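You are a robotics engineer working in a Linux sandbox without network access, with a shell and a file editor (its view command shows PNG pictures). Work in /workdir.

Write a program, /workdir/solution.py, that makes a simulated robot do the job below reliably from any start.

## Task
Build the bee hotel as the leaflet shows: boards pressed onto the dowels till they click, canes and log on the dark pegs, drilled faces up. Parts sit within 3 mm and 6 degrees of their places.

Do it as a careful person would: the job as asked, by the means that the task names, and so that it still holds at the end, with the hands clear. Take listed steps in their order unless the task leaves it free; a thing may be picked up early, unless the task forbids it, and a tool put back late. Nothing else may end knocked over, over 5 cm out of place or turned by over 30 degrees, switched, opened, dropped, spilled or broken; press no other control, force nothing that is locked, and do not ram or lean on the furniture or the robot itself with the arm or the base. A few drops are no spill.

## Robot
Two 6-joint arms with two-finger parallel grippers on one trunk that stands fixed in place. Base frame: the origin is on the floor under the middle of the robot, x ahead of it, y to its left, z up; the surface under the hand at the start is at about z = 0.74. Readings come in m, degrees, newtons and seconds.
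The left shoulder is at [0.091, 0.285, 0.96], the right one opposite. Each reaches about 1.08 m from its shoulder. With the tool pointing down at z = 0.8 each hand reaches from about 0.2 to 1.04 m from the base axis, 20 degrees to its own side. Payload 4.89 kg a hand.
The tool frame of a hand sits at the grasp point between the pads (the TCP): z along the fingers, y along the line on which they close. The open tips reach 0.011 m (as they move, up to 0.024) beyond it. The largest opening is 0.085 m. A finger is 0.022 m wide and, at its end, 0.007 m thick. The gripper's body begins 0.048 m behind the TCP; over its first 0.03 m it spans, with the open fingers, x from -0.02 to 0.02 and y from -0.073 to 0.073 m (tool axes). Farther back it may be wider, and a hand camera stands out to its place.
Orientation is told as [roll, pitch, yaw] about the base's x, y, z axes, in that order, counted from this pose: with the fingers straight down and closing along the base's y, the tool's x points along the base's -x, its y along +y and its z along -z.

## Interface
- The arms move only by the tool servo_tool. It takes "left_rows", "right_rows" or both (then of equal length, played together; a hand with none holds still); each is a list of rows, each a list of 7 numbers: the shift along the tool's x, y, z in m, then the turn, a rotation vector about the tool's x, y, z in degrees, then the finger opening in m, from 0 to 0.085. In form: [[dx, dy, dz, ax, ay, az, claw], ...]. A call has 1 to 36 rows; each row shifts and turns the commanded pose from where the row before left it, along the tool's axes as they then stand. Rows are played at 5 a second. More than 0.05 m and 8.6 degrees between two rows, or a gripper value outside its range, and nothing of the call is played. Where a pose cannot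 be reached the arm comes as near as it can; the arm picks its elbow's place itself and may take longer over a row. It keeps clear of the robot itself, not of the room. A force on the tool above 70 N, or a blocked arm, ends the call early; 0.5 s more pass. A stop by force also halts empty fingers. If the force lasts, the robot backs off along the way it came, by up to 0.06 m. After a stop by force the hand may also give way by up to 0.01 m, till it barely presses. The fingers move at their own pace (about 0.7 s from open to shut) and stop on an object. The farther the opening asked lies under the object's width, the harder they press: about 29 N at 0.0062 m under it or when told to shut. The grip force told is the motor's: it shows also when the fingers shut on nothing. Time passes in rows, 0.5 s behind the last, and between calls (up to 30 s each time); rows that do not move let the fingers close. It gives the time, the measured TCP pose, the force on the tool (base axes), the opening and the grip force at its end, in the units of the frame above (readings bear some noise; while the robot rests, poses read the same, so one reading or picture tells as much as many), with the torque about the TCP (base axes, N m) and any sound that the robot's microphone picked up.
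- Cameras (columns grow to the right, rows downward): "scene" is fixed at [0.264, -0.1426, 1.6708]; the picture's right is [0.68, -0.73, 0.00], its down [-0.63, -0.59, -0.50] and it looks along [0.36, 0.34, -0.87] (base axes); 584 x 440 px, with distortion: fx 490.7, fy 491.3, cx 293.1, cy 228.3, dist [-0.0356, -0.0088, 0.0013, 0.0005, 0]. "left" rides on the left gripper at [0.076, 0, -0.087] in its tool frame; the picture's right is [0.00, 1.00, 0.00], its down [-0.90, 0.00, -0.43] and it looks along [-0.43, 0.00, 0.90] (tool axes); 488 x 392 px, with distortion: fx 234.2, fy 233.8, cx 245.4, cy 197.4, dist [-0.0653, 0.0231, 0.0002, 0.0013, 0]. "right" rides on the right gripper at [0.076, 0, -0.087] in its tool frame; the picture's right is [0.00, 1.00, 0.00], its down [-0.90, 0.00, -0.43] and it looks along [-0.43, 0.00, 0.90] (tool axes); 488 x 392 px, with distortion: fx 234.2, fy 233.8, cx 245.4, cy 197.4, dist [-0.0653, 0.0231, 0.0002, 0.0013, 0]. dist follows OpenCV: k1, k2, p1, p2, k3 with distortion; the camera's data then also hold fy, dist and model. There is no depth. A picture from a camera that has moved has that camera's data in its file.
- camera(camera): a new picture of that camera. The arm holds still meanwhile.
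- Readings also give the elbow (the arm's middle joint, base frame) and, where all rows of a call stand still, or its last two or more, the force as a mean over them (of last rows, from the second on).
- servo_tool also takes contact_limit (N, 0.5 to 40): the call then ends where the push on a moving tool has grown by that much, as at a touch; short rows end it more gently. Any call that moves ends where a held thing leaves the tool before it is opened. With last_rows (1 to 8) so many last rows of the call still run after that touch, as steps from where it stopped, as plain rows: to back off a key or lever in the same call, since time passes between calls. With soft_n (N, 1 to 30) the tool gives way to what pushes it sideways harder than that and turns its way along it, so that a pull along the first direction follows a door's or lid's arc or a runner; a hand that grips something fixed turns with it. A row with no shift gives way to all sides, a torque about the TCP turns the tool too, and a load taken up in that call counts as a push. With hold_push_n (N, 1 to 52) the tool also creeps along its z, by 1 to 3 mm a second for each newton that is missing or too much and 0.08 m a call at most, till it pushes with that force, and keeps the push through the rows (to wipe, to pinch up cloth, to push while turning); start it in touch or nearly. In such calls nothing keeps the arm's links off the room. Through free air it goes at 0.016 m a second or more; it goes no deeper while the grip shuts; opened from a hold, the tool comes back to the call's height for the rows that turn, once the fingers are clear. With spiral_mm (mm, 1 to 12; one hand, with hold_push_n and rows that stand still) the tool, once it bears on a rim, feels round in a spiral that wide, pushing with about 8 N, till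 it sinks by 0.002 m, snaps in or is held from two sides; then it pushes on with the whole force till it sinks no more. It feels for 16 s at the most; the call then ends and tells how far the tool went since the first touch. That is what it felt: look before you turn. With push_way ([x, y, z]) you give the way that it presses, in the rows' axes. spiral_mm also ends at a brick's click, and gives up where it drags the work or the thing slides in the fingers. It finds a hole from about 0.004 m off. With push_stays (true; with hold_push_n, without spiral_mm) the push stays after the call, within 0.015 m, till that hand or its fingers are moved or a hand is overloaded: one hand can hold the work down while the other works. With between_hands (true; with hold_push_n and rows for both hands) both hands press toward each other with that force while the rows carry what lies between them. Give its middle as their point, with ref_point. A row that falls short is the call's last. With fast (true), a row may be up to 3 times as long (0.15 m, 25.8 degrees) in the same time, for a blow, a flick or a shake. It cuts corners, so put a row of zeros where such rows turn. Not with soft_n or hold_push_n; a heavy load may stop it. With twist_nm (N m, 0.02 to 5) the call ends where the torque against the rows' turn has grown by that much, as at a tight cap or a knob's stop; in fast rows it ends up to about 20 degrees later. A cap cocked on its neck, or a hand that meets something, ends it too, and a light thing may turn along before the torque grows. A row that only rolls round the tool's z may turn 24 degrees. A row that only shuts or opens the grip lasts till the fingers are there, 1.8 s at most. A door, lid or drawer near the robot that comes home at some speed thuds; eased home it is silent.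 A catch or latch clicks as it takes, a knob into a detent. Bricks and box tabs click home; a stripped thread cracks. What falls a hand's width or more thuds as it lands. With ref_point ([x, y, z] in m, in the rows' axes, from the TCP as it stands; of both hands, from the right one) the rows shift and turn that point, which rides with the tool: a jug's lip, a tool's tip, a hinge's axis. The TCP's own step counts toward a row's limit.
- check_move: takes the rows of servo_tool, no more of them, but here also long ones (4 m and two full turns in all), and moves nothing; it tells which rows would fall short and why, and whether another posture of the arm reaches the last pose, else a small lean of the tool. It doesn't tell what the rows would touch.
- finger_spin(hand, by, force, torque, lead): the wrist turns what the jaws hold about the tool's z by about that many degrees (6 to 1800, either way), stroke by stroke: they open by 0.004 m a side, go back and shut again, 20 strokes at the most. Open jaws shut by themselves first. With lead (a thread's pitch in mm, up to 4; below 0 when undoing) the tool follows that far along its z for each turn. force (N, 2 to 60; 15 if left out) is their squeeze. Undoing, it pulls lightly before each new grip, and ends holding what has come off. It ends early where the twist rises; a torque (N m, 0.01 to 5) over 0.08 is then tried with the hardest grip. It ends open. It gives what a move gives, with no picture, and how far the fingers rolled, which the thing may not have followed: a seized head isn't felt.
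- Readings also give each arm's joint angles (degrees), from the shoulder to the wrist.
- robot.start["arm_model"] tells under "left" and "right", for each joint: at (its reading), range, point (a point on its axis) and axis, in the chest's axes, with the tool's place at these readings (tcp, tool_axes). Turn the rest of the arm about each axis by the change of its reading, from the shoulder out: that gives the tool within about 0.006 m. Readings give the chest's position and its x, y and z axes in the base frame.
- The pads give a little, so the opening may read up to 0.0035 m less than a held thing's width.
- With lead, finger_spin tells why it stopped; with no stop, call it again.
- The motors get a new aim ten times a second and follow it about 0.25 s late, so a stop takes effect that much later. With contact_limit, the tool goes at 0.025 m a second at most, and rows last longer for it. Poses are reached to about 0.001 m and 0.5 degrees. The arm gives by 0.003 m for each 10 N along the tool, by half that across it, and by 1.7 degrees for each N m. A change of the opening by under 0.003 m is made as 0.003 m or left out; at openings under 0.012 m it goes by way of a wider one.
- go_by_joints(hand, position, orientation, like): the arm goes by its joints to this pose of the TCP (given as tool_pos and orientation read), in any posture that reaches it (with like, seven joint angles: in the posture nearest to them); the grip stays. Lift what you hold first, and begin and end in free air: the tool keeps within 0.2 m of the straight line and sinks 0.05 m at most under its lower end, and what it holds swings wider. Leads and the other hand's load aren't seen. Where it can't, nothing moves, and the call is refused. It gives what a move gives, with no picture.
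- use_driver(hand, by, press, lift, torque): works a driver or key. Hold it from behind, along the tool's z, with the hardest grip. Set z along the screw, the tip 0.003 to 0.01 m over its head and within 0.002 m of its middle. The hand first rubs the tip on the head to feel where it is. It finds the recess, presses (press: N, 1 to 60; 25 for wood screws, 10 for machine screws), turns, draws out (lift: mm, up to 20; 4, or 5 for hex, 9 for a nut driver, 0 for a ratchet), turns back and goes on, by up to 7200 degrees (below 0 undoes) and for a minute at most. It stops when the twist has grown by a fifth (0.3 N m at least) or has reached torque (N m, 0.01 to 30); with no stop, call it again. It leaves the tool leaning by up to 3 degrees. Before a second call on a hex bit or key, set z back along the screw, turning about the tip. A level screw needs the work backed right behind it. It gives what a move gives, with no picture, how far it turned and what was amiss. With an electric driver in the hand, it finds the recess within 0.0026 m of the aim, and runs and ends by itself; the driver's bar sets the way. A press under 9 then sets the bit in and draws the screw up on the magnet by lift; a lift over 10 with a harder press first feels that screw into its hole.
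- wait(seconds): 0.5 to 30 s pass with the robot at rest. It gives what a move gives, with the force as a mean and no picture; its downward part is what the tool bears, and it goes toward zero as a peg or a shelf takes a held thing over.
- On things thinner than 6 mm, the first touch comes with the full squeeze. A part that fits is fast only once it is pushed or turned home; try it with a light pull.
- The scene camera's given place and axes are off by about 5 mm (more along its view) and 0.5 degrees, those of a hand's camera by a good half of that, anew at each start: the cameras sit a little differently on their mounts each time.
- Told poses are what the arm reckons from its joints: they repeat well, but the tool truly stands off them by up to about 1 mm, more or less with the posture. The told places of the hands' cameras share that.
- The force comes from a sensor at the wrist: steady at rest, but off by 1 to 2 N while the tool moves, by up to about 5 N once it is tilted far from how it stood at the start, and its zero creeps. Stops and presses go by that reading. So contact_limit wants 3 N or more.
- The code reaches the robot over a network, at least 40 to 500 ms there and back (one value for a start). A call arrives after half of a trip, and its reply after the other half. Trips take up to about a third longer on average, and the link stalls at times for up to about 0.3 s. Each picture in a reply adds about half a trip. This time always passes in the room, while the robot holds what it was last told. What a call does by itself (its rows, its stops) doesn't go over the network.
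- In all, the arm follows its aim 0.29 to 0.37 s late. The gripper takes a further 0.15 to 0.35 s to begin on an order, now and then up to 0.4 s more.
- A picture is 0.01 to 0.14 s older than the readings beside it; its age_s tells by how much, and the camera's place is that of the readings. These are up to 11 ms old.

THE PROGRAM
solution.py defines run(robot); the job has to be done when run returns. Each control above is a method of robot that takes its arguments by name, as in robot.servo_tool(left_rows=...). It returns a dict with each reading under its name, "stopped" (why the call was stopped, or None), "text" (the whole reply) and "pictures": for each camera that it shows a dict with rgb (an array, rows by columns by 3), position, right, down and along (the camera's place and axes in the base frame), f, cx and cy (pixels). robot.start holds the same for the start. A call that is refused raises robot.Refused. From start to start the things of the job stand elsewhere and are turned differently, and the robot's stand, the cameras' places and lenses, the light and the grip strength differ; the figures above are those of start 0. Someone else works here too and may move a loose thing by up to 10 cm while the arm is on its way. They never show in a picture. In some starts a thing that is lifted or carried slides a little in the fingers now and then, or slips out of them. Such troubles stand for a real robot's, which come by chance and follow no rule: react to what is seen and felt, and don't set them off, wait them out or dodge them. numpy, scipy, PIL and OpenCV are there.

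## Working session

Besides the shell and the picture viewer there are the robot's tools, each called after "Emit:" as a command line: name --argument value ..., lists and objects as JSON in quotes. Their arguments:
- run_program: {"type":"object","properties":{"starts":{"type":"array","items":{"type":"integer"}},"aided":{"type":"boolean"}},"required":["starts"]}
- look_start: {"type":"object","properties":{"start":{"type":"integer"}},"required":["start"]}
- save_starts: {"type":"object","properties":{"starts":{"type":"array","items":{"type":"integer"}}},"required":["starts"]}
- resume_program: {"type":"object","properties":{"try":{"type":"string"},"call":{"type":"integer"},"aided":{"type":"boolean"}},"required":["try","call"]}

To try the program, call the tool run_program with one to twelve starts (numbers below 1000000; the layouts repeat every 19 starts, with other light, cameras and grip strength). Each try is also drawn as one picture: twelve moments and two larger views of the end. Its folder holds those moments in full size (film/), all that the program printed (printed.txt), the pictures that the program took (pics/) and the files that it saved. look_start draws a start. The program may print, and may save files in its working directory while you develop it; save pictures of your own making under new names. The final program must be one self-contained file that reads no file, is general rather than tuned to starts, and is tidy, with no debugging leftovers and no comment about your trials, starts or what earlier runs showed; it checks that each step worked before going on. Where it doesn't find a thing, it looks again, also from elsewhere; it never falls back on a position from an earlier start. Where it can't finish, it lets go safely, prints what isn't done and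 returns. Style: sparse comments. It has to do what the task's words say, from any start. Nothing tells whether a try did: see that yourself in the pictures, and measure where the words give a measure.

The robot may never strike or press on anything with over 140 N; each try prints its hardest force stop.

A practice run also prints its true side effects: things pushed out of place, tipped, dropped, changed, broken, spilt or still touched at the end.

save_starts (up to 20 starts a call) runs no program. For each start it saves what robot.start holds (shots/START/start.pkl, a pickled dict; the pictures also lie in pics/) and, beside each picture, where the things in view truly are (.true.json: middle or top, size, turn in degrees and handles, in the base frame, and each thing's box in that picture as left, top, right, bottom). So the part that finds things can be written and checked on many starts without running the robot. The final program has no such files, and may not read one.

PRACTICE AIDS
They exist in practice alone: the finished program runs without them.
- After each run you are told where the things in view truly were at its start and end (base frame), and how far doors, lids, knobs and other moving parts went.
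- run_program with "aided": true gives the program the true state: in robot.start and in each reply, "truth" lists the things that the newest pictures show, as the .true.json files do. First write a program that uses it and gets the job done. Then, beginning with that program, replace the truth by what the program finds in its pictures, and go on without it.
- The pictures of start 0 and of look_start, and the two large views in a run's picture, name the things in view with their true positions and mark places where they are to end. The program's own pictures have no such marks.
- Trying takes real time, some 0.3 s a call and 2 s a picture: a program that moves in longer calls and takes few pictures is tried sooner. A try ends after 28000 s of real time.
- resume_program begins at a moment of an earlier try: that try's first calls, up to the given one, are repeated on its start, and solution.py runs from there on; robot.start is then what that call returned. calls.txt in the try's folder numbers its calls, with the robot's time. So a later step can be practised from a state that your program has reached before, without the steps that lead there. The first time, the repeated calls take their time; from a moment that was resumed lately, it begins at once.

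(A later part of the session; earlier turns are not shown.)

```bash
cd /workdir && ls && wc -l src/*.py dev.py && cat src/a_geom.py
```

```text
acc.py
acc2.py
base.py
build.sh
cam.py
core.py
dev.py
ds.py
exp1.py
exp10.py
exp2.py
exp3.py
exp4.py
exp5.py
exp6.py
exp7.py
exp8.py
exp9.py
lib.py
mont.py
pics
res.sh
runs
shots
solution.py
src
src_v1
src_v2
start0
summ.py
t1.py
t10.py
t11.py
t12.py
t13.py
t14.py
t15.py
t16.py
t17.py
t18.py
t19.py
t2.py
t20.py
t21.py
t22.py
t23.py
t24.py
t25.py
t26.py
t3.py
t4.py
t5.py
t6.py
t7.py
t8.py
t9.py
tmp
truth.py
tum.py
  387 src/a_geom.py
  172 src/b_view.py
  236 src/c_detect.py
  185 src/d_arm.py
  577 src/e_job.py
   76 dev.py
 1633 total
"""Builds the bee hotel in the leaflet's order, finding every part with the hand cameras."""
import collections
import copy
import functools
import itertools

import cv2
import numpy as np
from scipy.spatial.transform import Rotation

# ---------------------------------------------------------------- poses

MM = 0.001
TABLE = 0.74
UP = np.array([0.0, 0.0, 1.0])
DOWN = np.diag([-1.0, 1.0, -1.0])


def pose(p=(0, 0, 0), R=None):
    T = np.eye(4)
    T[:3, 3] = p
    if R is not None:
        T[:3, :3] = R
    return T


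def turn(axes, degrees):
    return Rotation.from_euler(axes, degrees, degrees=True).as_matrix()


def flat(x, y, z, degrees=0.0):
    return pose((x, y, z), turn("z", degrees))


def nudge(v):
    return pose(v[:3], Rotation.from_rotvec(v[3:]).as_matrix())


def twist(T):
    return np.r_[T[:3, 3], Rotation.from_matrix(T[:3, :3]).as_rotvec()]


def inv(T):
    return pose(-T[:3, :3].T @ T[:3, 3], T[:3, :3].T)


def apply(T, P):
    return np.asarray(P, float) @ T[:3, :3].T + T[:3, 3]


def shifted(T, v):
    return pose(v) @ T


def raised(T, dz):
    return shifted(T, dz * UP)


def unit(v):
    return v / np.maximum(np.linalg.norm(v, axis=-1, keepdims=True), 1e-12)


def heading(v):
    return np.degrees(np.arctan2(v[1], v[0]))


def wrap(degrees, period=360):
    return (degrees + period / 2) % period - period / 2


def angle(a, b):
    return np.degrees(np.arccos(np.clip(unit(a) @ unit(b), -1, 1)))


# ---------------------------------------------------------------- shapes


class Solid:
    """A prism over an anticlockwise outline; levels are (height, scale) pairs. Given in mm."""

    def __init__(self, outline, levels, smooth=False, axes=np.eye(3)):
        outline = np.asarray(outline, float)
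        n, m, middle = len(outline), len(levels), outline.mean(0)
        rings = [np.c_[middle + (outline - middle) * k, np.full(n, z)] for z, k in levels]
        V = np.concatenate(rings) * MM
        i = np.arange(n)
        j = (i + 1) % n
        sides = [unit(np.cross(V[k * n + j] - V[k * n + i], V[k * n + n + i] - V[k * n + i])) for k in range(m - 1)]
        normals = np.r_[np.concatenate(sides), [-UP, UP]]
        self.depths = (normals * np.r_[V[:-n], V[[0, -1]]]).sum(1)
        self.normals, self.corners = normals @ axes.T, V @ axes.T
        foot, top = np.full(n, len(normals) - 2), np.full(n, len(normals) - 1)
        edges = []
        for k in range(m):
            below, above = (k * n - n + i if k else foot), (k * n + i if k < m - 1 else top)
            edges.append(np.c_[k * n + i, k * n + j, below, above, np.full(n, 0 < k < m - 1)])
            if k < m - 1:
                edges.append(np.c_[k * n + j, k * n + n + j, k * n + i, k * n + j, np.full(n, smooth)])
        self.edges = np.concatenate(edges)
        self.middle = self.corners.mean(0)
        self.radius = np.linalg.norm(self.corners - self.middle, axis=1).max()

    def moved(self, T):
        new = copy.copy(self)
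        new.normals, new.corners, new.middle = self.normals @ T[:3, :3].T, apply(T, self.corners), apply(T, self.middle)
        new.depths = self.depths + new.normals @ T[:3, 3]
        return new

    def hit(self, eye, rays, grow):
        """How far along each ray from the eye the solid begins; inf where it is missed."""
        out = np.full(len(rays), np.inf)
        along = (rays @ (self.middle - eye) / (rays * rays).sum(1)).clip(0)
        miss = np.linalg.norm(eye + rays * along[:, None] - self.middle, axis=1)
        near = np.flatnonzero(miss < self.radius + 2 * abs(grow))
        if len(near):
            slope = rays[near] @ self.normals.T
            slope[np.abs(slope) < 1e-12] = 1e-12
            t = (self.depths + grow - self.normals @ eye) / slope
            enter, leave = np.where(slope < 0, t, 0).max(1).clip(0), np.where(slope > 0, t, np.inf).min(1)
            out[near] = np.where(enter < leave, enter, np.inf)
        return out


class Shape:
    """Solids, and drilled holes that show only as outlines."""

    def __init__(self, solids, holes=()):
        self.solids, self.holes = list(solids), list(holes)
        ends, planes, soft = [], [], []
        for solid in self.solids + self.holes:
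            e = solid.edges
            if solid in self.holes:
                e = e[e[:, 3] == len(solid.normals) - 1][:, [0, 1, 3, 3, 4]]
            ends.append(solid.corners[e[:, :2]])
            planes.append(np.c_[solid.normals, solid.depths][e[:, 2:4]])
            soft.append(e[:, 4] > 0)
        self.ends, self.planes, self.soft = map(np.concatenate, (ends, planes, soft))
        self.corners = np.concatenate([s.corners for s in self.solids])
        self.middle = (self.corners.min(0) + self.corners.max(0)) / 2
        self.radius = np.linalg.norm(self.corners - self.middle, axis=1).max()
        self.wire = self.along(np.ones(len(self.ends), bool), 4 * MM)[0]

    def joined(self, other, T):
        return Shape(self.solids + [s.moved(T) for s in other.solids], self.holes + [s.moved(T) for s in other.holes])

    def along(self, chosen, step):
        a, d = self.ends[chosen, 0], self.ends[chosen, 1] - self.ends[chosen, 0]
        length = np.linalg.norm(d, axis=1)
        end = np.cumsum(length)
        s = np.arange(step / 2, length.sum(), step)
        k = np.searchsorted(end, s).clip(0, len(end) - 1)
        return a[k] + d[k] * (1 - (end[k] - s) / length[k])[:, None], unit(d[k])

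    def outline(self, eye, step):
        """Points and directions along the edges that face the eye."""
        front = self.planes[..., :3] @ eye > self.planes[..., 3]
        return self.along(np.where(self.soft, front[:, 0] ^ front[:, 1], front.any(1)), step)

    def hit(self, eye, rays, grow=0.0):
        return np.min([s.hit(eye, rays, grow) for s in self.solids], axis=0)

    def distances(self, P):
        return np.min([(P @ s.normals.T - s.depths).max(1) for s in self.solids], axis=0)


def gap(a, Ta, b, Tb, enough=0.03):
    """About the least distance between two shapes, up to enough; below 0 where they overlap."""
    T = inv(Ta) @ Tb
    least = enough
    for one, other, into in ((a, b, T), (b, a, inv(T))):
        P = apply(into, other.wire)
        P = P[np.linalg.norm(P - one.middle, axis=1) < one.radius + enough]
        if not len(P):
            break
        least = min(least, one.distances(P).min())
    return least


def box(lx, ly, z0, z1, x=0, y=0, degrees=0):
    outline = np.array([[-1, -1], [1, -1], [1, 1], [-1, 1]]) * [lx / 2, ly / 2]
    return Solid(outline @ turn("z", degrees)[:2, :2].T + [x, y], [(z0, 1), (z1, 1)])


def rod(diameter, levels, x=0, y=0, n=12):
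    a = np.arange(n) * 2 * np.pi / n
    r = diameter / 2 / np.cos(np.pi / n) ** 0.6
    return Solid(np.c_[x + r * np.cos(a), y + r * np.sin(a)], levels, smooth=True)


def hole(diameter, x=0, y=0):
    return rod(diameter, [(84.9, 1), (85.1, 1)], x, y)


def tip(opening):
    """How far the finger tips reach beyond the TCP."""
    return 0.024 - 0.057 * (1 - np.sqrt(1 - ((opening / 2 - 0.006) / 0.057) ** 2))


@functools.lru_cache(None)
def gripper(opening_mm, whole=False):
    h, t = opening_mm / 2, tip(opening_mm * MM) / MM
    across = np.array([[0, 0, 1.0], [1, 0, 0], [0, 1, 0]])
    profiles = [
        ([(h, t - 41), (h + 7, t - 41), (h + 7, t), (h, t)], 11),
        ([(h + 7, t - 45), (h + 14, t - 45), (h + 14, t - 7), (h + 7, t - 7)], 8),
        ([(h, t - 56), (h + 36, t - 56), (h + 33, t - 47), (h + 16, t - 40), (h, t - 40)], 14),
        ([(7, -100), (76, -100), (76, -78), (h + 36, t - 54), (h, t - 54), (7, -82)], 18),
    ]
    solids = [Solid(p, [(-w, 1), (w, 1)], axes=turn("z", a) @ across) for p, w in profiles for a in (0, 180)]
    solids.append(Solid([(-45, -100), (45, -100), (28, -54), (16, -48), (-16, -48), (-28, -54)], [(-22, 1), (22, 1)], axes=across))
    if whole:
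        solids += [rod(90, [(-290, 1), (-85, 1)]), box(55, 40, -120, -72, x=73), box(28, 50, -130, -75, x=-42)]
    return Shape(solids)


# ---------------------------------------------------------------- the kit

SIZE = {
    "cane": (18, 18, 85),
    "log": (44, 44, 85),
    "block": (47, 47, 85),
    "cross": (95, 12, 70),
    "side": (104, 12, 70),
    "roof": (100, 12, 100),
}
ROUND = ("cane", "log")
DOWEL_SPAN = {"cross": 28, "side": 38, "roof": 33}
PLATE = 0.012
PIN = 0.016


Step = collections.namedtuple("Step", "kind place depth along aside slant")


def part(kind, x, y, degrees=0, depth=28, along=0, aside=(0, 0), slant=0):
    """A place on the back board (mm, y toward the ridge), the grip for it, and the detour round its neighbours.

    With slant the part goes in leaning by that many degrees, which leaves a finger room beside its neighbours.
    """
    return Step(kind, flat(x * MM, y * MM, 0, degrees), depth, along, np.r_[aside, 0] * MM, slant)


STEPS = (
    [part("cane", x, -8.5, aside=(3, 0)) for x in (-38, -19, 0, 19, 38)]
    + [part("cross", 0, -8.5 + 15.8 * s, depth=15, aside=(0, 3 * s), slant=-14 * s) for s in (-1, 1)]
    + [part("cross", 0, -84.5)]
    + [part("side", 54 * s, -38.5, 90, along=-14, aside=(3 * s, 0)) for s in (-1, 1)]
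    + [part("block", 23.75 * s, -54.5, 45 - 45 * s, depth=20, aside=(3, 0)) for s in (-1, 1)]
    + [part("log", 0, 38.3, 90)]
    + [part("cane", 33.45 * s, 24.4, -28 * s, depth=18, aside=(2 * s, 2)) for s in (-1, 1)]
    + [part("roof", 39.95 * s, 42.5, -45 * s, depth=17, aside=(4 * s, 0)) for s in (-1, 1)]
)


def make_shapes():
    tall = [(0, 1), (85, 1)]
    grid = itertools.product((-1, 0, 1), repeat=2)
    shapes = {kind: Shape([box(*SIZE[kind][:2], 0, SIZE[kind][2])]) for kind in DOWEL_SPAN}
    shapes["cane"] = Shape([rod(17, tall, n=16)], [hole(10)])
    shapes["log"] = Shape([rod(42.8, tall, n=24)], [hole(6.5)])
    shapes["block"] = Shape([box(47, 47, 0, 85)], [hole(6 if i * j else 8, 14 * i, 14 * j) for i, j in grid])
    eave = [(60, 14), (71.1, 2.9), (79.6, 11.4), (60, 31)]
    plate = [(60, -90.5), (60, 31), (0, 91), (-60, 31), (-60, -90.5)]
    solids = [box(12, 12, 0, 100, 0, 82.5, 45)]
    solids += [Solid(p, [(-12, 1), (0, 1)]) for p in (plate, eave, [(-x, y) for x, y in eave[::-1]])]
    for kind, T, *_ in STEPS:
        if kind in ROUND:
            solids.append(rod(9.7, [(0, 1), (12, 1), (16, 0.5)], *T[:2, 3] / MM))
        elif kind in DOWEL_SPAN:
            for s in (-1, 1):
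                x, y, _ = apply(T, (s * DOWEL_SPAN[kind] * MM, 0, 0)) / MM
                solids.append(rod(6, [(0, 1), (12, 1), (14.5, 0.6)], x, y, 8))
    shapes["back"] = Shape(solids)
    shapes["rack"] = Shape([box(72, 60, -8, 18)])
    shapes["stand"] = Shape([box(48, 48, -12, 0), rod(8, [(0, 1), (16, 1)])])
    return shapes


SHAPES = make_shapes()


class Thing:
    """A part at a pose; what lies under floor is hidden."""

    def __init__(self, kind, T, floor=TABLE, shape=None):
        self.kind, self.T, self.floor, self.shape = kind, T, floor, shape or SHAPES[kind]

    @property
    def middle(self):
        return apply(self.T, self.shape.middle)

    @property
    def upright(self):
        return self.T[2, 2] > 0.9

    def gap(self, other):
        return gap(self.shape, self.T, other.shape, other.T)


def lowest(shape, T):
    return apply(T, shape.corners)[:, 2].min()


def laid(thing):
    """The thing's pose with a face level where it nearly is, and on the table where it nearly is."""
    R = thing.T[:3, :3]
    if thing.kind in ROUND:
        R = R @ turn("z", heading(R[2]))
    k = np.argmax(np.abs(R[2]))
    axis = R[:, k] * np.sign(R[2, k])
    if angle(axis, UP) < 3:
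        R = Rotation.from_rotvec(np.cross(axis, UP)).as_matrix() @ R
    T = pose(thing.middle, R) @ pose(-thing.shape.middle)
    height = lowest(thing.shape, T) - TABLE
    return raised(T, -height) if height < 3 * MM else T


def apart(shape, A, B):
    return np.linalg.norm(apply(A, shape.corners) - apply(B, shape.corners), axis=1).max()


def turns(kind):
    """The turns about its own upright that leave a part the same."""
    return [flat(0, 0, 0, a) for a in range(0, 360, 15 if kind in ROUND else 90 if kind == "block" else 180)]


def flips(kind):
    """The turns that leave a part's outline the same, but may bring another face to the bottom."""
    middle = pose(SHAPES[kind].middle)
    return [middle @ pose(R=turn("y", a)) @ inv(middle) for a in range(0, 360, 90 if kind == "roof" else 180)]


def marks(kind):
    """Points on the drilled face: where it is dark with holes, and where it is plain."""
    if kind in DOWEL_SPAN:
        return [np.array([(s * (DOWEL_SPAN[kind] + x), 0, 0) for s in (-1, 1) for x in xs]) * MM for xs in ((-1, 1), (-8, 8))]
    if kind == "block":
        return [np.array([(x, y, 85) for x in xs for y in xs]) * MM for xs in ((-14, 0, 14), (-7, 7))]
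    return [np.array([turn("z", a) @ (r, 0, 85) for a in range(0, 360, 20)]) * MM for r in (12.5, 18.5)]


# ---------------------------------------------------------------- grips: the tool's pose in the frame of a part


def hold(kind, depth, along=0, lean=0):
    """A grip by the top, closing along the part's y. Given in mm."""
    _, width, height = SIZE[kind]
    return pose((along * MM, 0, (height - depth) * MM), turn("y", lean) @ DOWN) @ pose((0, 0, -tip(width * MM)))


def breadth(kind, grip):
    return SIZE[kind][np.argmax(np.abs(grip[:3, 1]))]


def over_table(T, width):
    """Whether the hand keeps off the table, shut on that width (mm) and opened from it."""
    corners = np.concatenate([gripper(w, True).corners for w in (width, min(width + 18, 85))])
    return (apply(T, corners)[:, 2] > TABLE + np.where(corners[:, 2] < -0.04, 8, 0.8) * MM).all()


def stance(kind, grip):
    """How a part in that grip is best put down, and at what cost: upright, else one regrip from it, else two."""
    options = [(np.inf, None)]
    for regrips, axis, degrees in ((0, "y", 0), (1, "y", 90), (1, "y", -90), (2, "x", 90), (2, "x", -90)):
        T = pose(R=turn(axis, degrees)) @ pose(-SHAPES[kind].middle)
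        T = raised(T, TABLE - lowest(SHAPES[kind], T))
        lean = angle((T @ grip)[:3, 2], -UP)
        if lean < 63 and over_table(T @ grip, breadth(kind, grip)):
            options.append((6 * regrips + (lean / 40) ** 2, T))
    return min(options, key=lambda o: o[0])


@functools.lru_cache(None)
def all_grips(kind):
    """Grips all round a part that allow to put it down, each with its cost."""
    shape, found = SHAPES[kind], []
    for roll in (0, 90, -90) if SIZE[kind][2] < 75 else (0,):
        frame = pose(shape.middle, turn("x", roll))
        length, width, height = np.round(np.abs(frame[:3, :3].T @ SIZE[kind])).astype(int)
        palm = Shape([box(36, width - 2, -45, -22)])
        spots = [(0, 14 - e / 2, e / 2 - 14, 7 - e / 4, e / 4 - 7) if e > 50 else (0,) for e in (length, height)]
        for x, z, degrees, beyond in itertools.product(*spots, range(0, 360, 15), (12, 5, 0, -2)):
            grip = frame @ pose((x * MM, 0, z * MM), turn("y", degrees)) @ pose((0, 0, beyond * MM - tip(width * MM)))
            if (width > 12 or beyond == 12) and gap(palm, grip, shape, np.eye(4), MM) > 0:
                found.append((grip, stance(kind, grip)[0] + (12 - beyond) / 10 + np.hypot(x, z) / 100))
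    return [(grip, cost) for grip, cost in found if np.isfinite(cost)]
```

```bash
cd /workdir && cat src/b_view.py src/c_detect.py
```

```text
# ---------------------------------------------------------------- pictures

MOUNT = pose((0.076, 0, -0.087), turn("zy", [90, -25.42]))


class View:
    """A hand camera's picture, with that hand's pose and shape and the correction of the camera's mount."""

    def __init__(self, picture, tool, hand, fix):
        self.tool, self.hand, self.fix = tool, hand, fix
        self.focal = np.array([picture["f"], picture.get("fy", picture["f"])])
        self.centre = np.array([picture["cx"], picture["cy"]])
        self.dist = np.array(picture.get("dist", np.zeros(5)), float)
        self.rgb = np.asarray(picture["rgb"], np.float32)[..., :3]
        self.size = np.array(self.rgb.shape[1::-1])

    @property
    def T(self):
        return self.tool @ MOUNT @ self.fix

    def project(self, P):
        T = self.T
        c = (P - T[:3, 3]) @ T[:3, :3]
        depth = np.maximum(c[..., 2], 1e-3)
        x, y = c[..., 0] / depth, c[..., 1] / depth
        r = np.minimum(x * x + y * y, 4)
        k1, k2, p1, p2, k3 = self.dist
        g = 1 + r * (k1 + r * (k2 + r * k3))
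        uv = [x * g + 2 * p1 * x * y + p2 * (r + 2 * x * x), y * g + p1 * (r + 2 * y * y) + 2 * p2 * x * y]
        return np.stack(uv, -1) * self.focal + self.centre

    def sees(self, P, blockers=(), grow=0.5 * MM):
        """Which points are in the picture, and not behind the hand or a blocker."""
        uv = self.project(P)
        seen = ((uv > 3) & (uv < self.size - 4)).all(1)
        eye = self.T[:3, 3]
        for shape, T, by in [(self.hand, self.tool, 0.5 * MM)] + [(s, T, grow) for s, T in blockers]:
            if seen.any():
                seen[seen] = shape.hit(apply(inv(T), eye), (P[seen] - eye) @ T[:3, :3], by) > 1
        return seen

    def cover(self, shape, T):
        """A mask of where a shape lies in the picture."""
        mask = np.zeros(self.rgb.shape[:2], np.uint8)
        for solid in shape.solids:
            P = solid.corners[solid.edges[:, :2]]
            P = apply(T, (P[:, :1] + np.linspace(0, 1, 12)[:, None] * (P[:, 1:] - P[:, :1])).reshape(-1, 3))
            P = P[apply(inv(self.T), P)[:, 2] > 0.02]
            if len(P):
                cv2.fillConvexPoly(mask, cv2.convexHull(self.project(P).astype(np.int32)), 1)
        return mask

    def edges(self, shape, T, blockers, floor, pixels=2.5):
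        """The shape's visible edges as points and directions in its own frame."""
        eye = apply(inv(T), self.T[:3, 3])
        P, D = shape.outline(eye, pixels * np.linalg.norm(eye - shape.middle) / self.focal[0])
        W = apply(T, P)
        keep = (W[:, 2] > floor + 2 * MM) & self.sees(W, blockers)
        if keep.any():
            keep[keep] = shape.hit(eye, P[keep] - eye, -0.2 * MM) > 1
        return P[keep], D[keep]

    def match(self, W, directions, reach):
        """Looks across each edge point for a step in colour: normals, places along them, strengths, weights."""
        uv = self.project(W)
        tangent = self.project(W + 1e-4 * directions) - uv
        stretch = np.linalg.norm(tangent, axis=1) * np.linalg.norm(W - self.T[:3, 3], axis=1) / (1e-4 * self.focal[0])
        tangent = unit(tangent)
        normal = tangent[:, ::-1] * [1, -1]
        offsets = np.arange(-reach - 1.5, reach + 1.6, 0.5)
        line = uv[:, None] + offsets[:, None] * normal[:, None]
        profile = sum(sample(self.rgb, line + k * tangent[:, None], cv2.INTER_CUBIC) for k in (-1, 0, 1)) / 3
        step = profile[:, 4:] - profile[:, :-4] + profile[:, 3:-1] - profile[:, 1:-3]
        g = np.linalg.norm(step, axis=2) / np.sqrt(profile[:, 2:-2].clip(0).sum(2) + 40)
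        offsets = offsets[3:-3]
        peaks = (g[:, 1:-1] > g[:, :-2]) & (g[:, 1:-1] >= g[:, 2:])
        k = np.argmax(peaks * g[:, 1:-1] * np.exp(-((offsets / reach) ** 2)), 1)
        i = np.arange(len(k))
        a, b, c = g[i, k], g[i, k + 1], g[i, k + 2]
        found = peaks[i, k]
        offset = offsets[k] + 0.25 * (a - c) / np.minimum(a - 2 * b + c, -1e-6)
        return normal, (uv * normal).sum(1) + offset * found, found * np.clip((b - 0.4) / 1.2, 0, 1), stretch.clip(0, 1)

    def errors(self, W, normal, target):
        """Pixel errors across the edges, and their gradients by the points."""
        here = (self.project(W) * normal).sum(1)
        gradient = np.stack([(self.project(W + d) * normal).sum(1) - here for d in np.eye(3) * 1e-5], 1) / 1e-5
        return here - target, gradient


def sample(image, uv, mode=cv2.INTER_LINEAR):
    uv = uv.astype(np.float32)
    return cv2.remap(image, uv[..., 0], uv[..., 1], mode, borderMode=cv2.BORDER_REPLICATE)


def freedom(mm, degrees):
    return np.r_[np.array(mm) * MM, np.radians(degrees)]


RESTING = freedom((30, 30, 0.5), (0.1, 0.1, 20))
TUMBLED = freedom((10, 10, 10), (10, 10, 10))
HELD = freedom((1.5, 0.3, 3), (1.5, 1.5, 0.3))
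SEATED = freedom((1.5, 1.5, 1), (2, 2, 1))
CAMERA = freedom((3, 3, 3), (0.4, 0.4, 0.4))


def levers(W, gradient, frame):
    return np.c_[gradient @ frame[:3, :3], np.cross(W - frame[:3, 3], gradient) @ frame[:3, :3]]


def fit(thing, views, others=(), free=RESTING, frame=None, reaches=(6, 4, 2.5, 1.5), calibrate=False):
    """Moves the thing's outline onto the edges in the views: its pose, and the share of edges that agree.

    free is the expected error along and about the axes of frame. With calibrate, the views' common
    camera correction is refined in place as well.
    """
    frame = pose(thing.middle) if frame is None else frame
    others = [o for o in others if o is not thing]
    spread = np.r_[free, CAMERA if calibrate else np.full(6, 1e-9)]
    if thing.kind in ROUND and abs(thing.T[:3, 2] @ frame[:3, 2]) > 0.9:
        spread[5] = 1e-9
    v = np.r_[np.zeros(6), twist(views[0].fix) if calibrate else np.zeros(6)]
    T, share = thing.T, 0.0
    for reach in reaches:
        found = []
        for view in views:
            P, D = view.edges(thing.shape, T, [(o.shape, o.T) for o in others], thing.floor)
            if len(P):
                found.append((view, P, *view.match(apply(T, P), D @ T[:3, :3].T, reach)))
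        if sum(len(f[1]) for f in found) < 12:
            return thing.T, 0.0
        normals, strength, length = (np.concatenate([f[k] for f in found]) for k in (2, 4, 5))
        for _ in range(4):
            errors, rows = [], []
            for view, P, normal, target, *_ in found:
                W = apply(T, P)
                error, gradient = view.errors(W, normal, target)
                errors.append(error)
                rows.append(np.c_[levers(W, gradient, frame), -levers(W, gradient, view.T)])
            error, J = np.concatenate(errors), np.concatenate(rows) * spread
            weight = strength * length / (1 + (error / (0.3 * reach)) ** 2) / (0.5 * reach) ** 2
            v -= spread * np.linalg.solve(J.T * weight @ J + np.eye(12), J.T @ (weight * error) + v / spread)
            T = frame @ nudge(v[:6]) @ inv(frame) @ thing.T
            if calibrate:
                views[0].fix[:] = nudge(v[6:])
        weights = length[:, None] * normals**2
        share = float(np.mean(strength * (np.abs(error) < 0.9) @ weights / (weights.sum(0) + 1e-9)))
    return T, share


def refit(thing, views, others=()):
    """The best fit of a resting thing from several starts round its pose."""
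    fits = []
    for x, y in itertools.product((0, -3, 3), repeat=2):
        start = Thing(thing.kind, shifted(thing.T, (x * MM, y * MM, 0)), thing.floor, thing.shape)
        fits.append(fit(start, views, [o for o in others if o is not thing]))
        if fits[-1][1] > 0.8:
            break
    return max(fits, key=lambda f: f[1])


def settle(thing, views, others):
    """The best fit of a thing that may lie in any attitude, from several starts round its pose."""
    rng, best = np.random.default_rng(0), (thing.T, 0.0)
    for k in range(6):
        frame = best[0] @ pose(thing.shape.middle) @ nudge(rng.normal(0, 0.4 * TUMBLED) * (k > 0))
        start = Thing(thing.kind, frame @ pose(-thing.shape.middle))
        best = max(best, fit(start, views, others, TUMBLED, frame, (8, 6, 4, 3, 2)), key=lambda f: f[1])
        if best[1] > 0.85:
            break
    return best


# ---------------------------------------------------------------- finding things

CELL = 1.5 * MM
BENCH = np.array([[0.42, -0.42], [1.14, 0.8]])
TONES = np.array([[0, 1, 0], [1, -1, 0], [0, -1, 1]], np.float32).T

# Brightness, redness and blueness against the table's, as logarithms: of the parts' tops and of their flanks.
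TOPS = {
    "cross": (0.55, -0.19, 0.13),
    "log": (0.62, -0.18, 0.13),
    "block": (0.47, -0.06, 0.01),
    "side": (0.17, -0.78, 0.72),
    "roof": (-0.69, 0.76, 0.21),
    "cane": (0.4, -0.16, -0.22),
}
FLANKS = {
    "cross": (0.45, -0.14, 0.06),
    "log": (-0.5, -0.07, 0.09),
    "block": (0.4, -0.02, -0.07),
    "side": (-0.1, -0.77, 0.7),
    "roof": (-0.72, 0.82, 0.19),
    "cane": (0.25, -0.12, -0.35),
}

# The height of each kind's foot where it is laid out, and the height up to which its rack hides it.
STORED = {"cane": (0.752, 0.752), "log": (TABLE, TABLE), "block": (TABLE, TABLE)}
STORED.update({kind: (0.748, 0.772) for kind in DOWEL_SPAN})


def grid(area, z, cell):
    x, y = np.mgrid[area[0, 0]:area[1, 0]:cell, area[0, 1]:area[1, 1]:cell]
    return np.stack([x, y, np.full(x.shape, z)], -1)


@functools.lru_cache(16)
def tones(view):
    """The picture in colours relative to the table's, and a mask of what the hand leaves free."""
    P = grid(BENCH + [[0.1], [-0.12]], TABLE, 0.01).reshape(-1, 3)
    image = np.log(view.rgb + 4) @ TONES
    table = np.median(sample(image, view.project(P[view.sees(P)])[None])[0], 0)
    mask = np.float32(1 - view.cover(view.hand, view.tool))
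    return image - table, cv2.erode(mask, np.ones((7, 7)), borderValue=0)


def likeness(image, colour):
    spread = np.array([0.4, 0.07, 0.07]) + np.array([0, 0.25, 0.25]) * np.hypot(*colour[1:])
    return np.exp(-0.5 * (((image - colour) / spread) ** 2).sum(-1)).astype(np.float32)


def level(view, area, z):
    """The view's tones laid onto a level plane, and how well it sees each cell."""
    P = grid(area, z, CELL)
    image, mask = tones(view)
    uv = view.project(P).astype(np.float32)
    nearness = (0.35 / np.linalg.norm(P - view.T[:3, 3], axis=2)).astype(np.float32)
    return sample(image, uv), cv2.remap(mask, uv, None, cv2.INTER_NEAREST) * nearness**3


def evidence(views, area, z, colour):
    """Maps over a level plane, as means of the views: edge directions at doubled angles, and likeness in colour."""
    total, weights = 0, 0.1
    for view in views:
        image, weight = level(view, area, z)
        gx, gy = (cv2.Sobel(image, -1, *d) * [1, 2, 2] / 8 for d in ((0, 1), (1, 0)))
        xx, xy, yy = (gx * gx).sum(2), (gx * gy).sum(2), (gy * gy).sum(2)
        scale = xx + yy + 0.07**2
        total = total + weight * np.stack([(xx - yy) / scale, 2 * xy / scale, likeness(image, colour)])
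        weights = weights + weight
    return [cv2.GaussianBlur(m.astype(np.float32), (0, 0), 0.7) for m in total / weights]


def candidates(thing, colour, views, area, count):
    """The poses, moved and turned on the level, whose outline from above fits the views best.

    The colour is that of the top of the thing's first solid.
    """
    shape, first = thing.shape, thing.shape.solids[0]
    rest = shifted(thing.T, -apply(thing.T, first.middle) * [1, 1, 0])
    eye = apply(inv(rest), 50 * UP)
    P, D = shape.outline(eye, MM)
    on = np.flatnonzero((shape.hit(eye, P - eye, -0.2 * MM) > 1) & (np.abs(D @ rest[2, :3]) < 0.1))
    on = on[:: len(on) // (60 if len(shape.solids) == 1 else 120) + 1]
    P, D = apply(rest, P[on]), D[on] @ rest[:3, :3].T
    across, heights = 2 * np.arctan2(D[:, 0], -D[:, 1]), np.round(P[:, 2] / MM)
    levels = [(heights == z, evidence(views, area, z * MM, colour)) for z in set(heights) if np.mean(heights == z) > 0.1]
    z = apply(rest, first.corners)[:, 2].max()
    face = grid(np.array([[-1, -1], [1, 1]]) * first.radius, z - 3 * MM, CELL).reshape(-1, 3)
    face = face[np.isfinite(first.hit(eye, apply(inv(rest), face) - eye, -MM))]
    face = face[np.random.default_rng(0).permutation(len(face))[:40]]
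    like = evidence(views, area, z, colour)[2]
    cells = np.flatnonzero(cv2.blur(like, (9, 9)) > 0.12)

    def around(image, cells, offsets):
        return image.take(cells[:, None] + np.round(offsets[:, :2] / CELL).astype(int) @ [image.shape[1], 1], mode="wrap")

    span = 360 if thing.kind == "back" else 360 // len(turns(thing.kind)) if thing.upright else 180
    best, angles = np.zeros_like(like), np.zeros_like(like)
    for degrees in np.arange(0, span, 2 if thing.kind == "back" else 4):
        R, double = turn("z", degrees), across + 2 * np.radians(degrees)
        filled = around(like, cells, face @ R.T).mean(1)
        good = np.argsort(filled)[-6000:]
        at, edges = cells[good], 0
        for on, (cos, sin, _) in levels:
            edges += around(cos, at, P[on] @ R.T) @ np.cos(double[on]) + around(sin, at, P[on] @ R.T) @ np.sin(double[on])
        score = filled[good] * edges / sum(on.sum() for on, _ in levels)
        better = score > best.flat[at]
        best.flat[at[better]], angles.flat[at[better]] = score[better], degrees
    peaks = np.argwhere((best == cv2.dilate(best, np.ones((11, 11)))) & (best > 0.02))
    peaks = sorted(map(tuple, peaks), key=lambda p: -best[p])[:count]
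    return [(float(best[p]), flat(*(area[0] + np.array(p) * CELL), 0, angles[p]) @ rest) for p in peaks]


def detect(kind, count, views, known):
    """Up to count things of a kind that stand as they are laid out, apart from the known ones."""
    foot, floor = STORED[kind]
    rated = []
    for score, T in candidates(Thing(kind, pose(foot * UP)), TOPS[kind], views, BENCH, count + 3):
        thing = Thing(kind, T, floor)
        thing.T, share = fit(thing, views, known, reaches=(4, 3, 2))
        note("candidate", kind, show(thing.T), score, share)  #dev
        if share > 0.55 and score * share > 0.06:
            rated.append((score * share, thing))
    found = []
    for _, thing in sorted(rated, key=lambda r: -r[0]):
        if len(found) < count and all(thing.gap(o) > -2 * MM for o in found + known):
            found.append(thing)
    return found


def tumbled(kind, views, known, area, count):
    """Rough poses, in any attitude, at which the part covers most of its colour in the views."""
    shape, rng = SHAPES[kind], np.random.default_rng(len(known))
    solid, corners = shape.solids[0], shape.corners - shape.middle
    skin = rng.uniform(corners.min(0), corners.max(0), (20000, 3))
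    depths = (skin + shape.middle) @ solid.normals.T - solid.depths
    on = np.flatnonzero(np.abs(depths.max(1) + MM) < 0.5 * MM)[:240]
    skin, normals = np.float32(skin[on]), np.float32(solid.normals[depths[on].argmax(1)])
    gains = []
    for view in views:
        image, mask = tones(view)
        like = likeness(cv2.GaussianBlur(image, (0, 0), 1), FLANKS[kind])
        like -= 0.4 + 0.7 * min(np.percentile(like[mask > 0], 80), 0.5)
        gain = mask * np.where(sum(view.cover(t.shape, t.T) for t in known), 0.15 * like, like)
        lens = np.array([[view.focal[0], 0, view.centre[0]], [0, view.focal[1], view.centre[1]], [0, 0, 1]])
        gains.append((cv2.undistort(gain, lens, view.dist), np.float32(lens @ view.T[:3, :3].T), view.T[:3, 3]))

    def rate(p, R):
        p[:, 2] = np.maximum(p[:, 2], TABLE - (R[:, 2] @ corners.T).min(1))
        total = 0
        for gain, matrix, eye in gains:
            x, y, z = np.float32(matrix @ R).transpose(1, 0, 2) @ skin.T + np.float32(matrix @ (p - eye).T)[..., None]
            facing = (np.float32(unit(eye - p)[:, None] @ R)[:, 0] @ normals.T).clip(0)
            z = z.clip(0.01)
            total = total + (facing * cv2.remap(gain, x / z, y / z, cv2.INTER_LINEAR)).mean(1)
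        return total

    pool = []
    for _ in range(int(np.prod(area[1] - area[0]) * 80) + 1):
        p = rng.uniform((*area[0], TABLE - 0.02), (*area[1], TABLE + 0.08), (3000, 3))
        R = Rotation.random(len(p), rng).as_matrix()
        pool.append((rate(p, R), p, R))
    best, p, R = map(np.concatenate, zip(*pool))
    for size, number in zip(np.geomspace(1, 0.05, 150), np.geomspace(2000, 100, 150)):
        keep = np.argsort(-best)[: int(number)]
        best, p, R = best[keep], p[keep], R[keep]
        q = p + rng.normal(0, 0.012 * size, p.shape)
        S = Rotation.from_rotvec(rng.normal(0, 0.3 * size, p.shape)).as_matrix() @ R
        score = rate(q, S)
        better = score > best
        best[better], p[better], R[better] = score[better], q[better], S[better]
    found = []
    for k in np.argsort(-best):
        T = pose(p[k], R[k]) @ pose(-shape.middle)
        if len(found) < count and all(shape.distances(apply(inv(F) @ T, shape.corners)).max() > 7 * MM for F in found):
            found.append(T)
    return found if best.max() > 0.004 * len(views) else []


def guesses(kind, views, known, area):
    """Rough poses for a stray part. Those that stand out little by their colour are also sought by their outline."""
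    found = tumbled(kind, views, known, area, 3)
    rests = [(pose(TABLE * UP), TOPS)] * (kind in ("block", "log"))
    rests += [(pose((TABLE + SIZE[kind][0] / 2 * MM) * UP, turn("y", 90)), FLANKS)] * (kind == "block")
    for T, colours in rests:
        things = [Thing(kind, C) for _, C in candidates(Thing(kind, T), colours[kind], views, area, 5)]
        found += [t.T for t in things if all(t.gap(o) > -3 * MM for o in known)][:2]
    return found


def drilled(thing, views, others):
    """How plainly the views show holes where the thing's pose has them: below 0 for a plain face, 0 for an unseen one."""
    dark, plain = (apply(thing.T, P) for P in marks(thing.kind))
    normal = thing.T[:3, 2] * (-1 if thing.kind in DOWEL_SPAN else 1)
    blockers, verdict = [(o.shape, o.T) for o in others], 0
    for view in views:
        sight = view.T[:3, 3] - dark.mean(0)
        clarity = normal @ sight / (sight @ sight)
        seen = [P[view.sees(P, blockers) & (P[:, 2] > TABLE + 2 * MM)] for P in (dark, plain)]
        if clarity > 0.8 and min(map(len, seen)) > 1:
            a, b = (sample(tones(view)[0], view.project(P)[None])[0, :, 0].mean() for P in seen)
            verdict += (clarity - 0.8) * np.clip(b - a - 0.2, -0.2, 0.4)
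    return verdict


class Bench:
    """Maps of the table top: how far each cell is from anything but bare wood, and how high the leaflet rises."""

    def __init__(self, views):
        bare, white, seen = 0, 0, 0.05
        for view in views:
            image, weight = level(view, BENCH, TABLE)
            bright, red, blue = cv2.split(cv2.blur(image, (5, 5)))
            bare = bare + weight * ((np.hypot(red, blue) < 0.11) & (np.abs(bright) < 0.6))
            white = white + weight * ((bright > 0.2) & (red > -0.65) & (blue > 0.22))
            seen = seen + weight
        free = cv2.medianBlur(np.uint8(bare > 0.4 * seen), 19)
        self.rooms = CELL * (cv2.distanceTransform(free, cv2.DIST_L2, 5) - cv2.distanceTransform(1 - free, cv2.DIST_L2, 5))
        self.cells = grid(BENCH, TABLE, CELL)
        table = self.cells[self.rooms > 0.02]
        self.front, self.end = table[:, 0].min() - 0.02, table[:, 1].max() + 0.02
        paper = (cv2.blur(np.float32(white / seen), (21, 21)) > 0.3) & (self.cells[..., 0] > self.front + 0.2)
        paper = cv2.dilate(np.uint8(np.maximum.accumulate(paper)), np.ones((1, 15)))
        self.heights = np.minimum(2.1 * CELL * np.cumsum(paper, 0), 0.28)

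    def at(self, values, P):
        return values[tuple(((P[:, :2] - BENCH[0]) / CELL).astype(int).clip(0, np.array(values.shape) - 1).T)]

    def room(self, P):
        return self.at(self.rooms, P)

    def clears(self, P, margin):
        """Whether points keep that far off the leaflet and off the wall at the table's left end."""
        wall = self.end + 0.08 if self.end < BENCH[1, 1] - 0.005 else np.inf
        return (P[:, 2] > TABLE + self.at(self.heights, P + (margin, 0, 0))).all() and P[:, 1].max() < wall - margin
```

```bash
cd /workdir && cat src/d_arm.py
```

```text
# ---------------------------------------------------------------- arms

OPEN = 0.085
CLEAR = 0.872
LANE = 0.78
LEAST_STEP = freedom((1, 1, 1), (0.5, 0.5, 0.5))

Posture = collections.namedtuple("Posture", "spare swing roll joints")
Load = collections.namedtuple("Load", "kind H width")


class Trouble(Exception):
    """A step did not go as it should."""


def facing(yaw, lean=0):
    """The tool's axes with the camera behind it and the fingers leaning ahead, both along yaw."""
    return turn("yz", [-lean, yaw]) @ DOWN


class Arm:
    def __init__(self, robot, name):
        self.robot, self.name = robot, name
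        self.side = 1 if name == "left" else -1
        self.rest = pose((0.45, 0.41 * self.side, 1.08), DOWN)
        self.fix = np.eye(4)
        self.claw, self.load, self.snaps = OPEN, None, 0
        self.read(robot.start)
        model = robot.start["arm_model"][name]
        chest = pose(robot.start["chest position"], np.array(robot.start["chest axes"]).T)
        points, across = np.array(model["point"]), np.array(model["axis"][1])
        in_plane = points - np.outer(points @ across, across)
        self.base = apply(chest, points[0])
        self.length = sum(np.linalg.norm(in_plane[b] - in_plane[a]) for a, b in ((1, 3), (3, 4)))
        self.offset = abs((points[5] - points[0]) @ across)
        wrist = model["tcp"] - points[5]
        self.wrist, self.hand = abs(wrist @ model["axis"][5]), abs(wrist @ model["axis"][6])

    def read(self, reply):
        self.T = pose(reply[self.name + "_tool_pos"], turn("xyz", reply[self.name + "_orientation"]) @ DOWN)
        self.force = np.array(reply[self.name + "_ft_force"])
        self.opening = reply[self.name + "_finger_gap"]
        self.snaps += sum(line.startswith("heard") and ("snap" in line or "click" in line) for line in reply["text"].splitlines())
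        log_reply(self, reply)  #dev
        if self.load and (self.opening < (self.load.width - 4) * MM or "left the tool" in reply["text"]):
            kind, self.load = self.load.kind, None
            raise Trouble(f"the {kind} left the {self.name} hand")

    def posture(self, T):
        """For a tool pose: the arm's spare length and heading, the roll of its last joint, the places of the two before."""
        w = T[:3, 3] - self.hand * T[:3, 2] - self.base
        swing = np.arctan2(w[1], w[0]) + self.side * np.arcsin(min(self.offset / np.hypot(w[0], w[1]), 1))
        across = np.array([-np.sin(swing), np.cos(swing), 0])
        ahead = unit(np.cross(T[:3, 2], across))
        joints = np.array([w, w - self.wrist * ahead + self.side * self.offset * across])
        roll = np.degrees(np.arctan2(-ahead @ T[:3, 1], -ahead @ T[:3, 0]))
        return Posture(self.length - np.linalg.norm(joints[1]), np.degrees(swing), roll, joints + self.base)

    def reaches(self, *poses, spare=0.012):
        """Whether the arm takes these poses with its wrist above the parts and away from the trunk."""
        return all(p.spare > spare and abs(p.roll) < 160 and (p.joints.min(0) > (0.3, -np.inf, 0.91)).all() for p in map(self.posture, poses))

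    def split(self, T):
        """A pose as position, lean and a yaw that is unwound like the last joint."""
        axis = np.cross(-UP, T[:3, 2])
        lean = unit(axis) * np.radians(angle(-UP, T[:3, 2]))
        _, swing, roll, _ = self.posture(T)
        yaw = heading(Rotation.from_rotvec(-lean).apply(-T[:3, 0]))
        return np.r_[T[:3, 3], lean, swing + roll + wrap(yaw - swing - roll)]

    def shape(self):
        hand = gripper(round(self.opening / MM))
        return hand.joined(SHAPES[self.load.kind], self.load.H) if self.load else hand

    def above(self, T):
        """The pose, raised till hand and load clear all that stands on the table."""
        return raised(T, max(CLEAR - min(lowest(self.shape(), T), lowest(gripper(85, True), T)), 0))

    def play(self, rows, **options):
        rows = [[*map(float, row), self.claw] for row in rows]
        reply = self.robot.servo_tool(**{self.name + "_rows": rows}, **options)
        self.read(reply)
        return reply["stopped"]

    def move(self, *targets, pace=0.04, **options):
        """Goes straight from target to target in the servo's least steps. Returns why it stopped, if it did."""
        T, rows = self.T, []
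        for start, target in zip((T, *targets), targets):
            a, b = self.split(start), self.split(target)
            degrees = np.degrees(np.linalg.norm(b[3:6] - a[3:6])) + abs(b[6] - a[6])
            n = int(np.ceil(max(np.linalg.norm(b[:3] - a[:3]) / pace, degrees / 7.5, 1)))
            steps = np.r_[0.35, 0.7, np.ones(n - 2), 0.7, 0.35] if n > 2 and pace > 0.01 else np.ones(n)
            for c in a + np.outer(np.cumsum(steps) / steps.sum(), b - a):
                aim = pose(c[:3], Rotation.from_rotvec(c[3:6]).as_matrix() @ turn("z", c[6]) @ DOWN)
                row = np.round(twist(inv(T) @ aim) / LEAST_STEP) * LEAST_STEP
                if row.any():
                    T = T @ nudge(row)
                    rows.append([*row[:3], *np.degrees(row[3:])])
        for first in range(0, len(rows), 36):
            stopped = self.play(rows[first:first + 36], **options)
            if stopped:
                return stopped
        return None

    def go(self, *targets, **options):
        """A move that has to arrive."""
        stopped = self.move(*targets, **options)
        if stopped or np.linalg.norm(self.T[:3, 3] - targets[-1][:3, 3]) > 6 * MM:
            raise Trouble(f"the {self.name} hand did not get where it should: {stopped}")

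    def fly(self, T):
        """Goes up and over to T; long ways and turns are made in front of the leaflet."""
        way = [self.above(self.T), T]
        if np.linalg.norm((T - self.T)[:2, 3]) > 0.08 or np.linalg.norm(twist(inv(self.T) @ T)[3:]) > 0.35:
            way[1:1] = [shifted(W, (min(LANE - W[0, 3] + min(self.hand * W[0, 2], 0), 0), 0, 0)) for W in way]
        self.go(*way)

    def lower(self, T):
        """A gentle move that may end at a touch just short of T."""
        stopped = self.move(T, pace=0.01, contact_limit=5)
        if np.linalg.norm((self.T - T)[:3, 3]) > (3 if stopped else 6) * MM:
            raise Trouble(f"the {self.name} hand met something on its way down")

    def withdraw(self, by=0.035):
        """Draws the fingers straight back, then goes up."""
        self.move(self.T @ pose((0, 0, -by)), pace=0.008)
        self.move(self.above(self.T), pace=0.02)

    def align(self, T, point):
        """Turns the tool as T, then brings a point of the tool's frame to where T has it."""
        self.go(T)
        for _ in range(8):
            error = apply(inv(self.T) @ T, point) - point
            if np.abs(error[:2]).max() < 0.35 * MM:
                return
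            self.play([np.r_[error, 0, 0, 0]])

    def feel(self, depth, limit=5):
        """Goes down by depth at most. Returns whether it touched."""
        return bool(self.move(raised(self.T, -depth), pace=0.004, contact_limit=limit))

    def push(self, force, **options):
        self.play(np.zeros((6, 6)), hold_push_n=force, **options)

    def grip(self, claw):
        self.claw = float(np.clip(claw, 0, OPEN))
        self.play(np.zeros((2, 6)))

    def release(self, by):
        self.load = None
        self.grip(self.opening + by)

    def look(self):
        self.read(self.robot.wait(seconds=0.5))
        return View(self.robot.camera(camera=self.name)["pictures"][self.name], self.T, self.shape(), self.fix)

    def gauge(self, view, anew=True):
        """Fits the load in a view. Takes its pose in the fingers anew, or tells whether it seems to have slid."""
        kind, H, width = self.load
        bare = copy.copy(view)
        bare.hand = gripper(round(self.opening / MM))
        pads, fits = view.tool @ pose((0, 0, 0.02)), []
        for down, pitch in itertools.product(range(0, 26, 4), (0, -6, 6)):
            start = pads @ pose((0, 0, down * MM), turn("y", pitch)) @ inv(pads) @ view.tool @ H
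            T, share = fit(Thing(kind, start), [bare], (), HELD, pads)
            fits.append((share - 0.005 * (min(down, 12) + 2 * abs(pitch)), inv(view.tool) @ T))
        share, best = max(fits, key=lambda f: f[0])
        same = fit(Thing(kind, view.tool @ H), [bare], (), HELD / 3, pads, (2, 1.5))[1]
        note("load", "anew" * anew, tshow(inv(H) @ best), share, same, true_load(self, Thing(kind, view.tool @ H)))  #dev
        if anew and share > 0.5:
            self.load = Load(kind, best, width)
        return share > max(same + 0.1, 0.5) and apart(SHAPES[kind], H, best) > 2.5 * MM

    def viewpoint(self, P, yaw, distance, lean=0):
        """A pose with P in the free part of the picture; the tool leans further ahead where that is needed to reach."""
        yaw += heading(P - self.base)
        for lean in range(lean, 45, 5):
            R = facing(yaw, lean)
            ray = R @ MOUNT[:3, :3] @ unit(np.array([0, -0.35 if self.load else -0.15, 1]))
            T = self.above(pose(P - distance * ray - R @ MOUNT[:3, 3], R))
            if self.reaches(T, spare=0.03):
                return T
        return None
```

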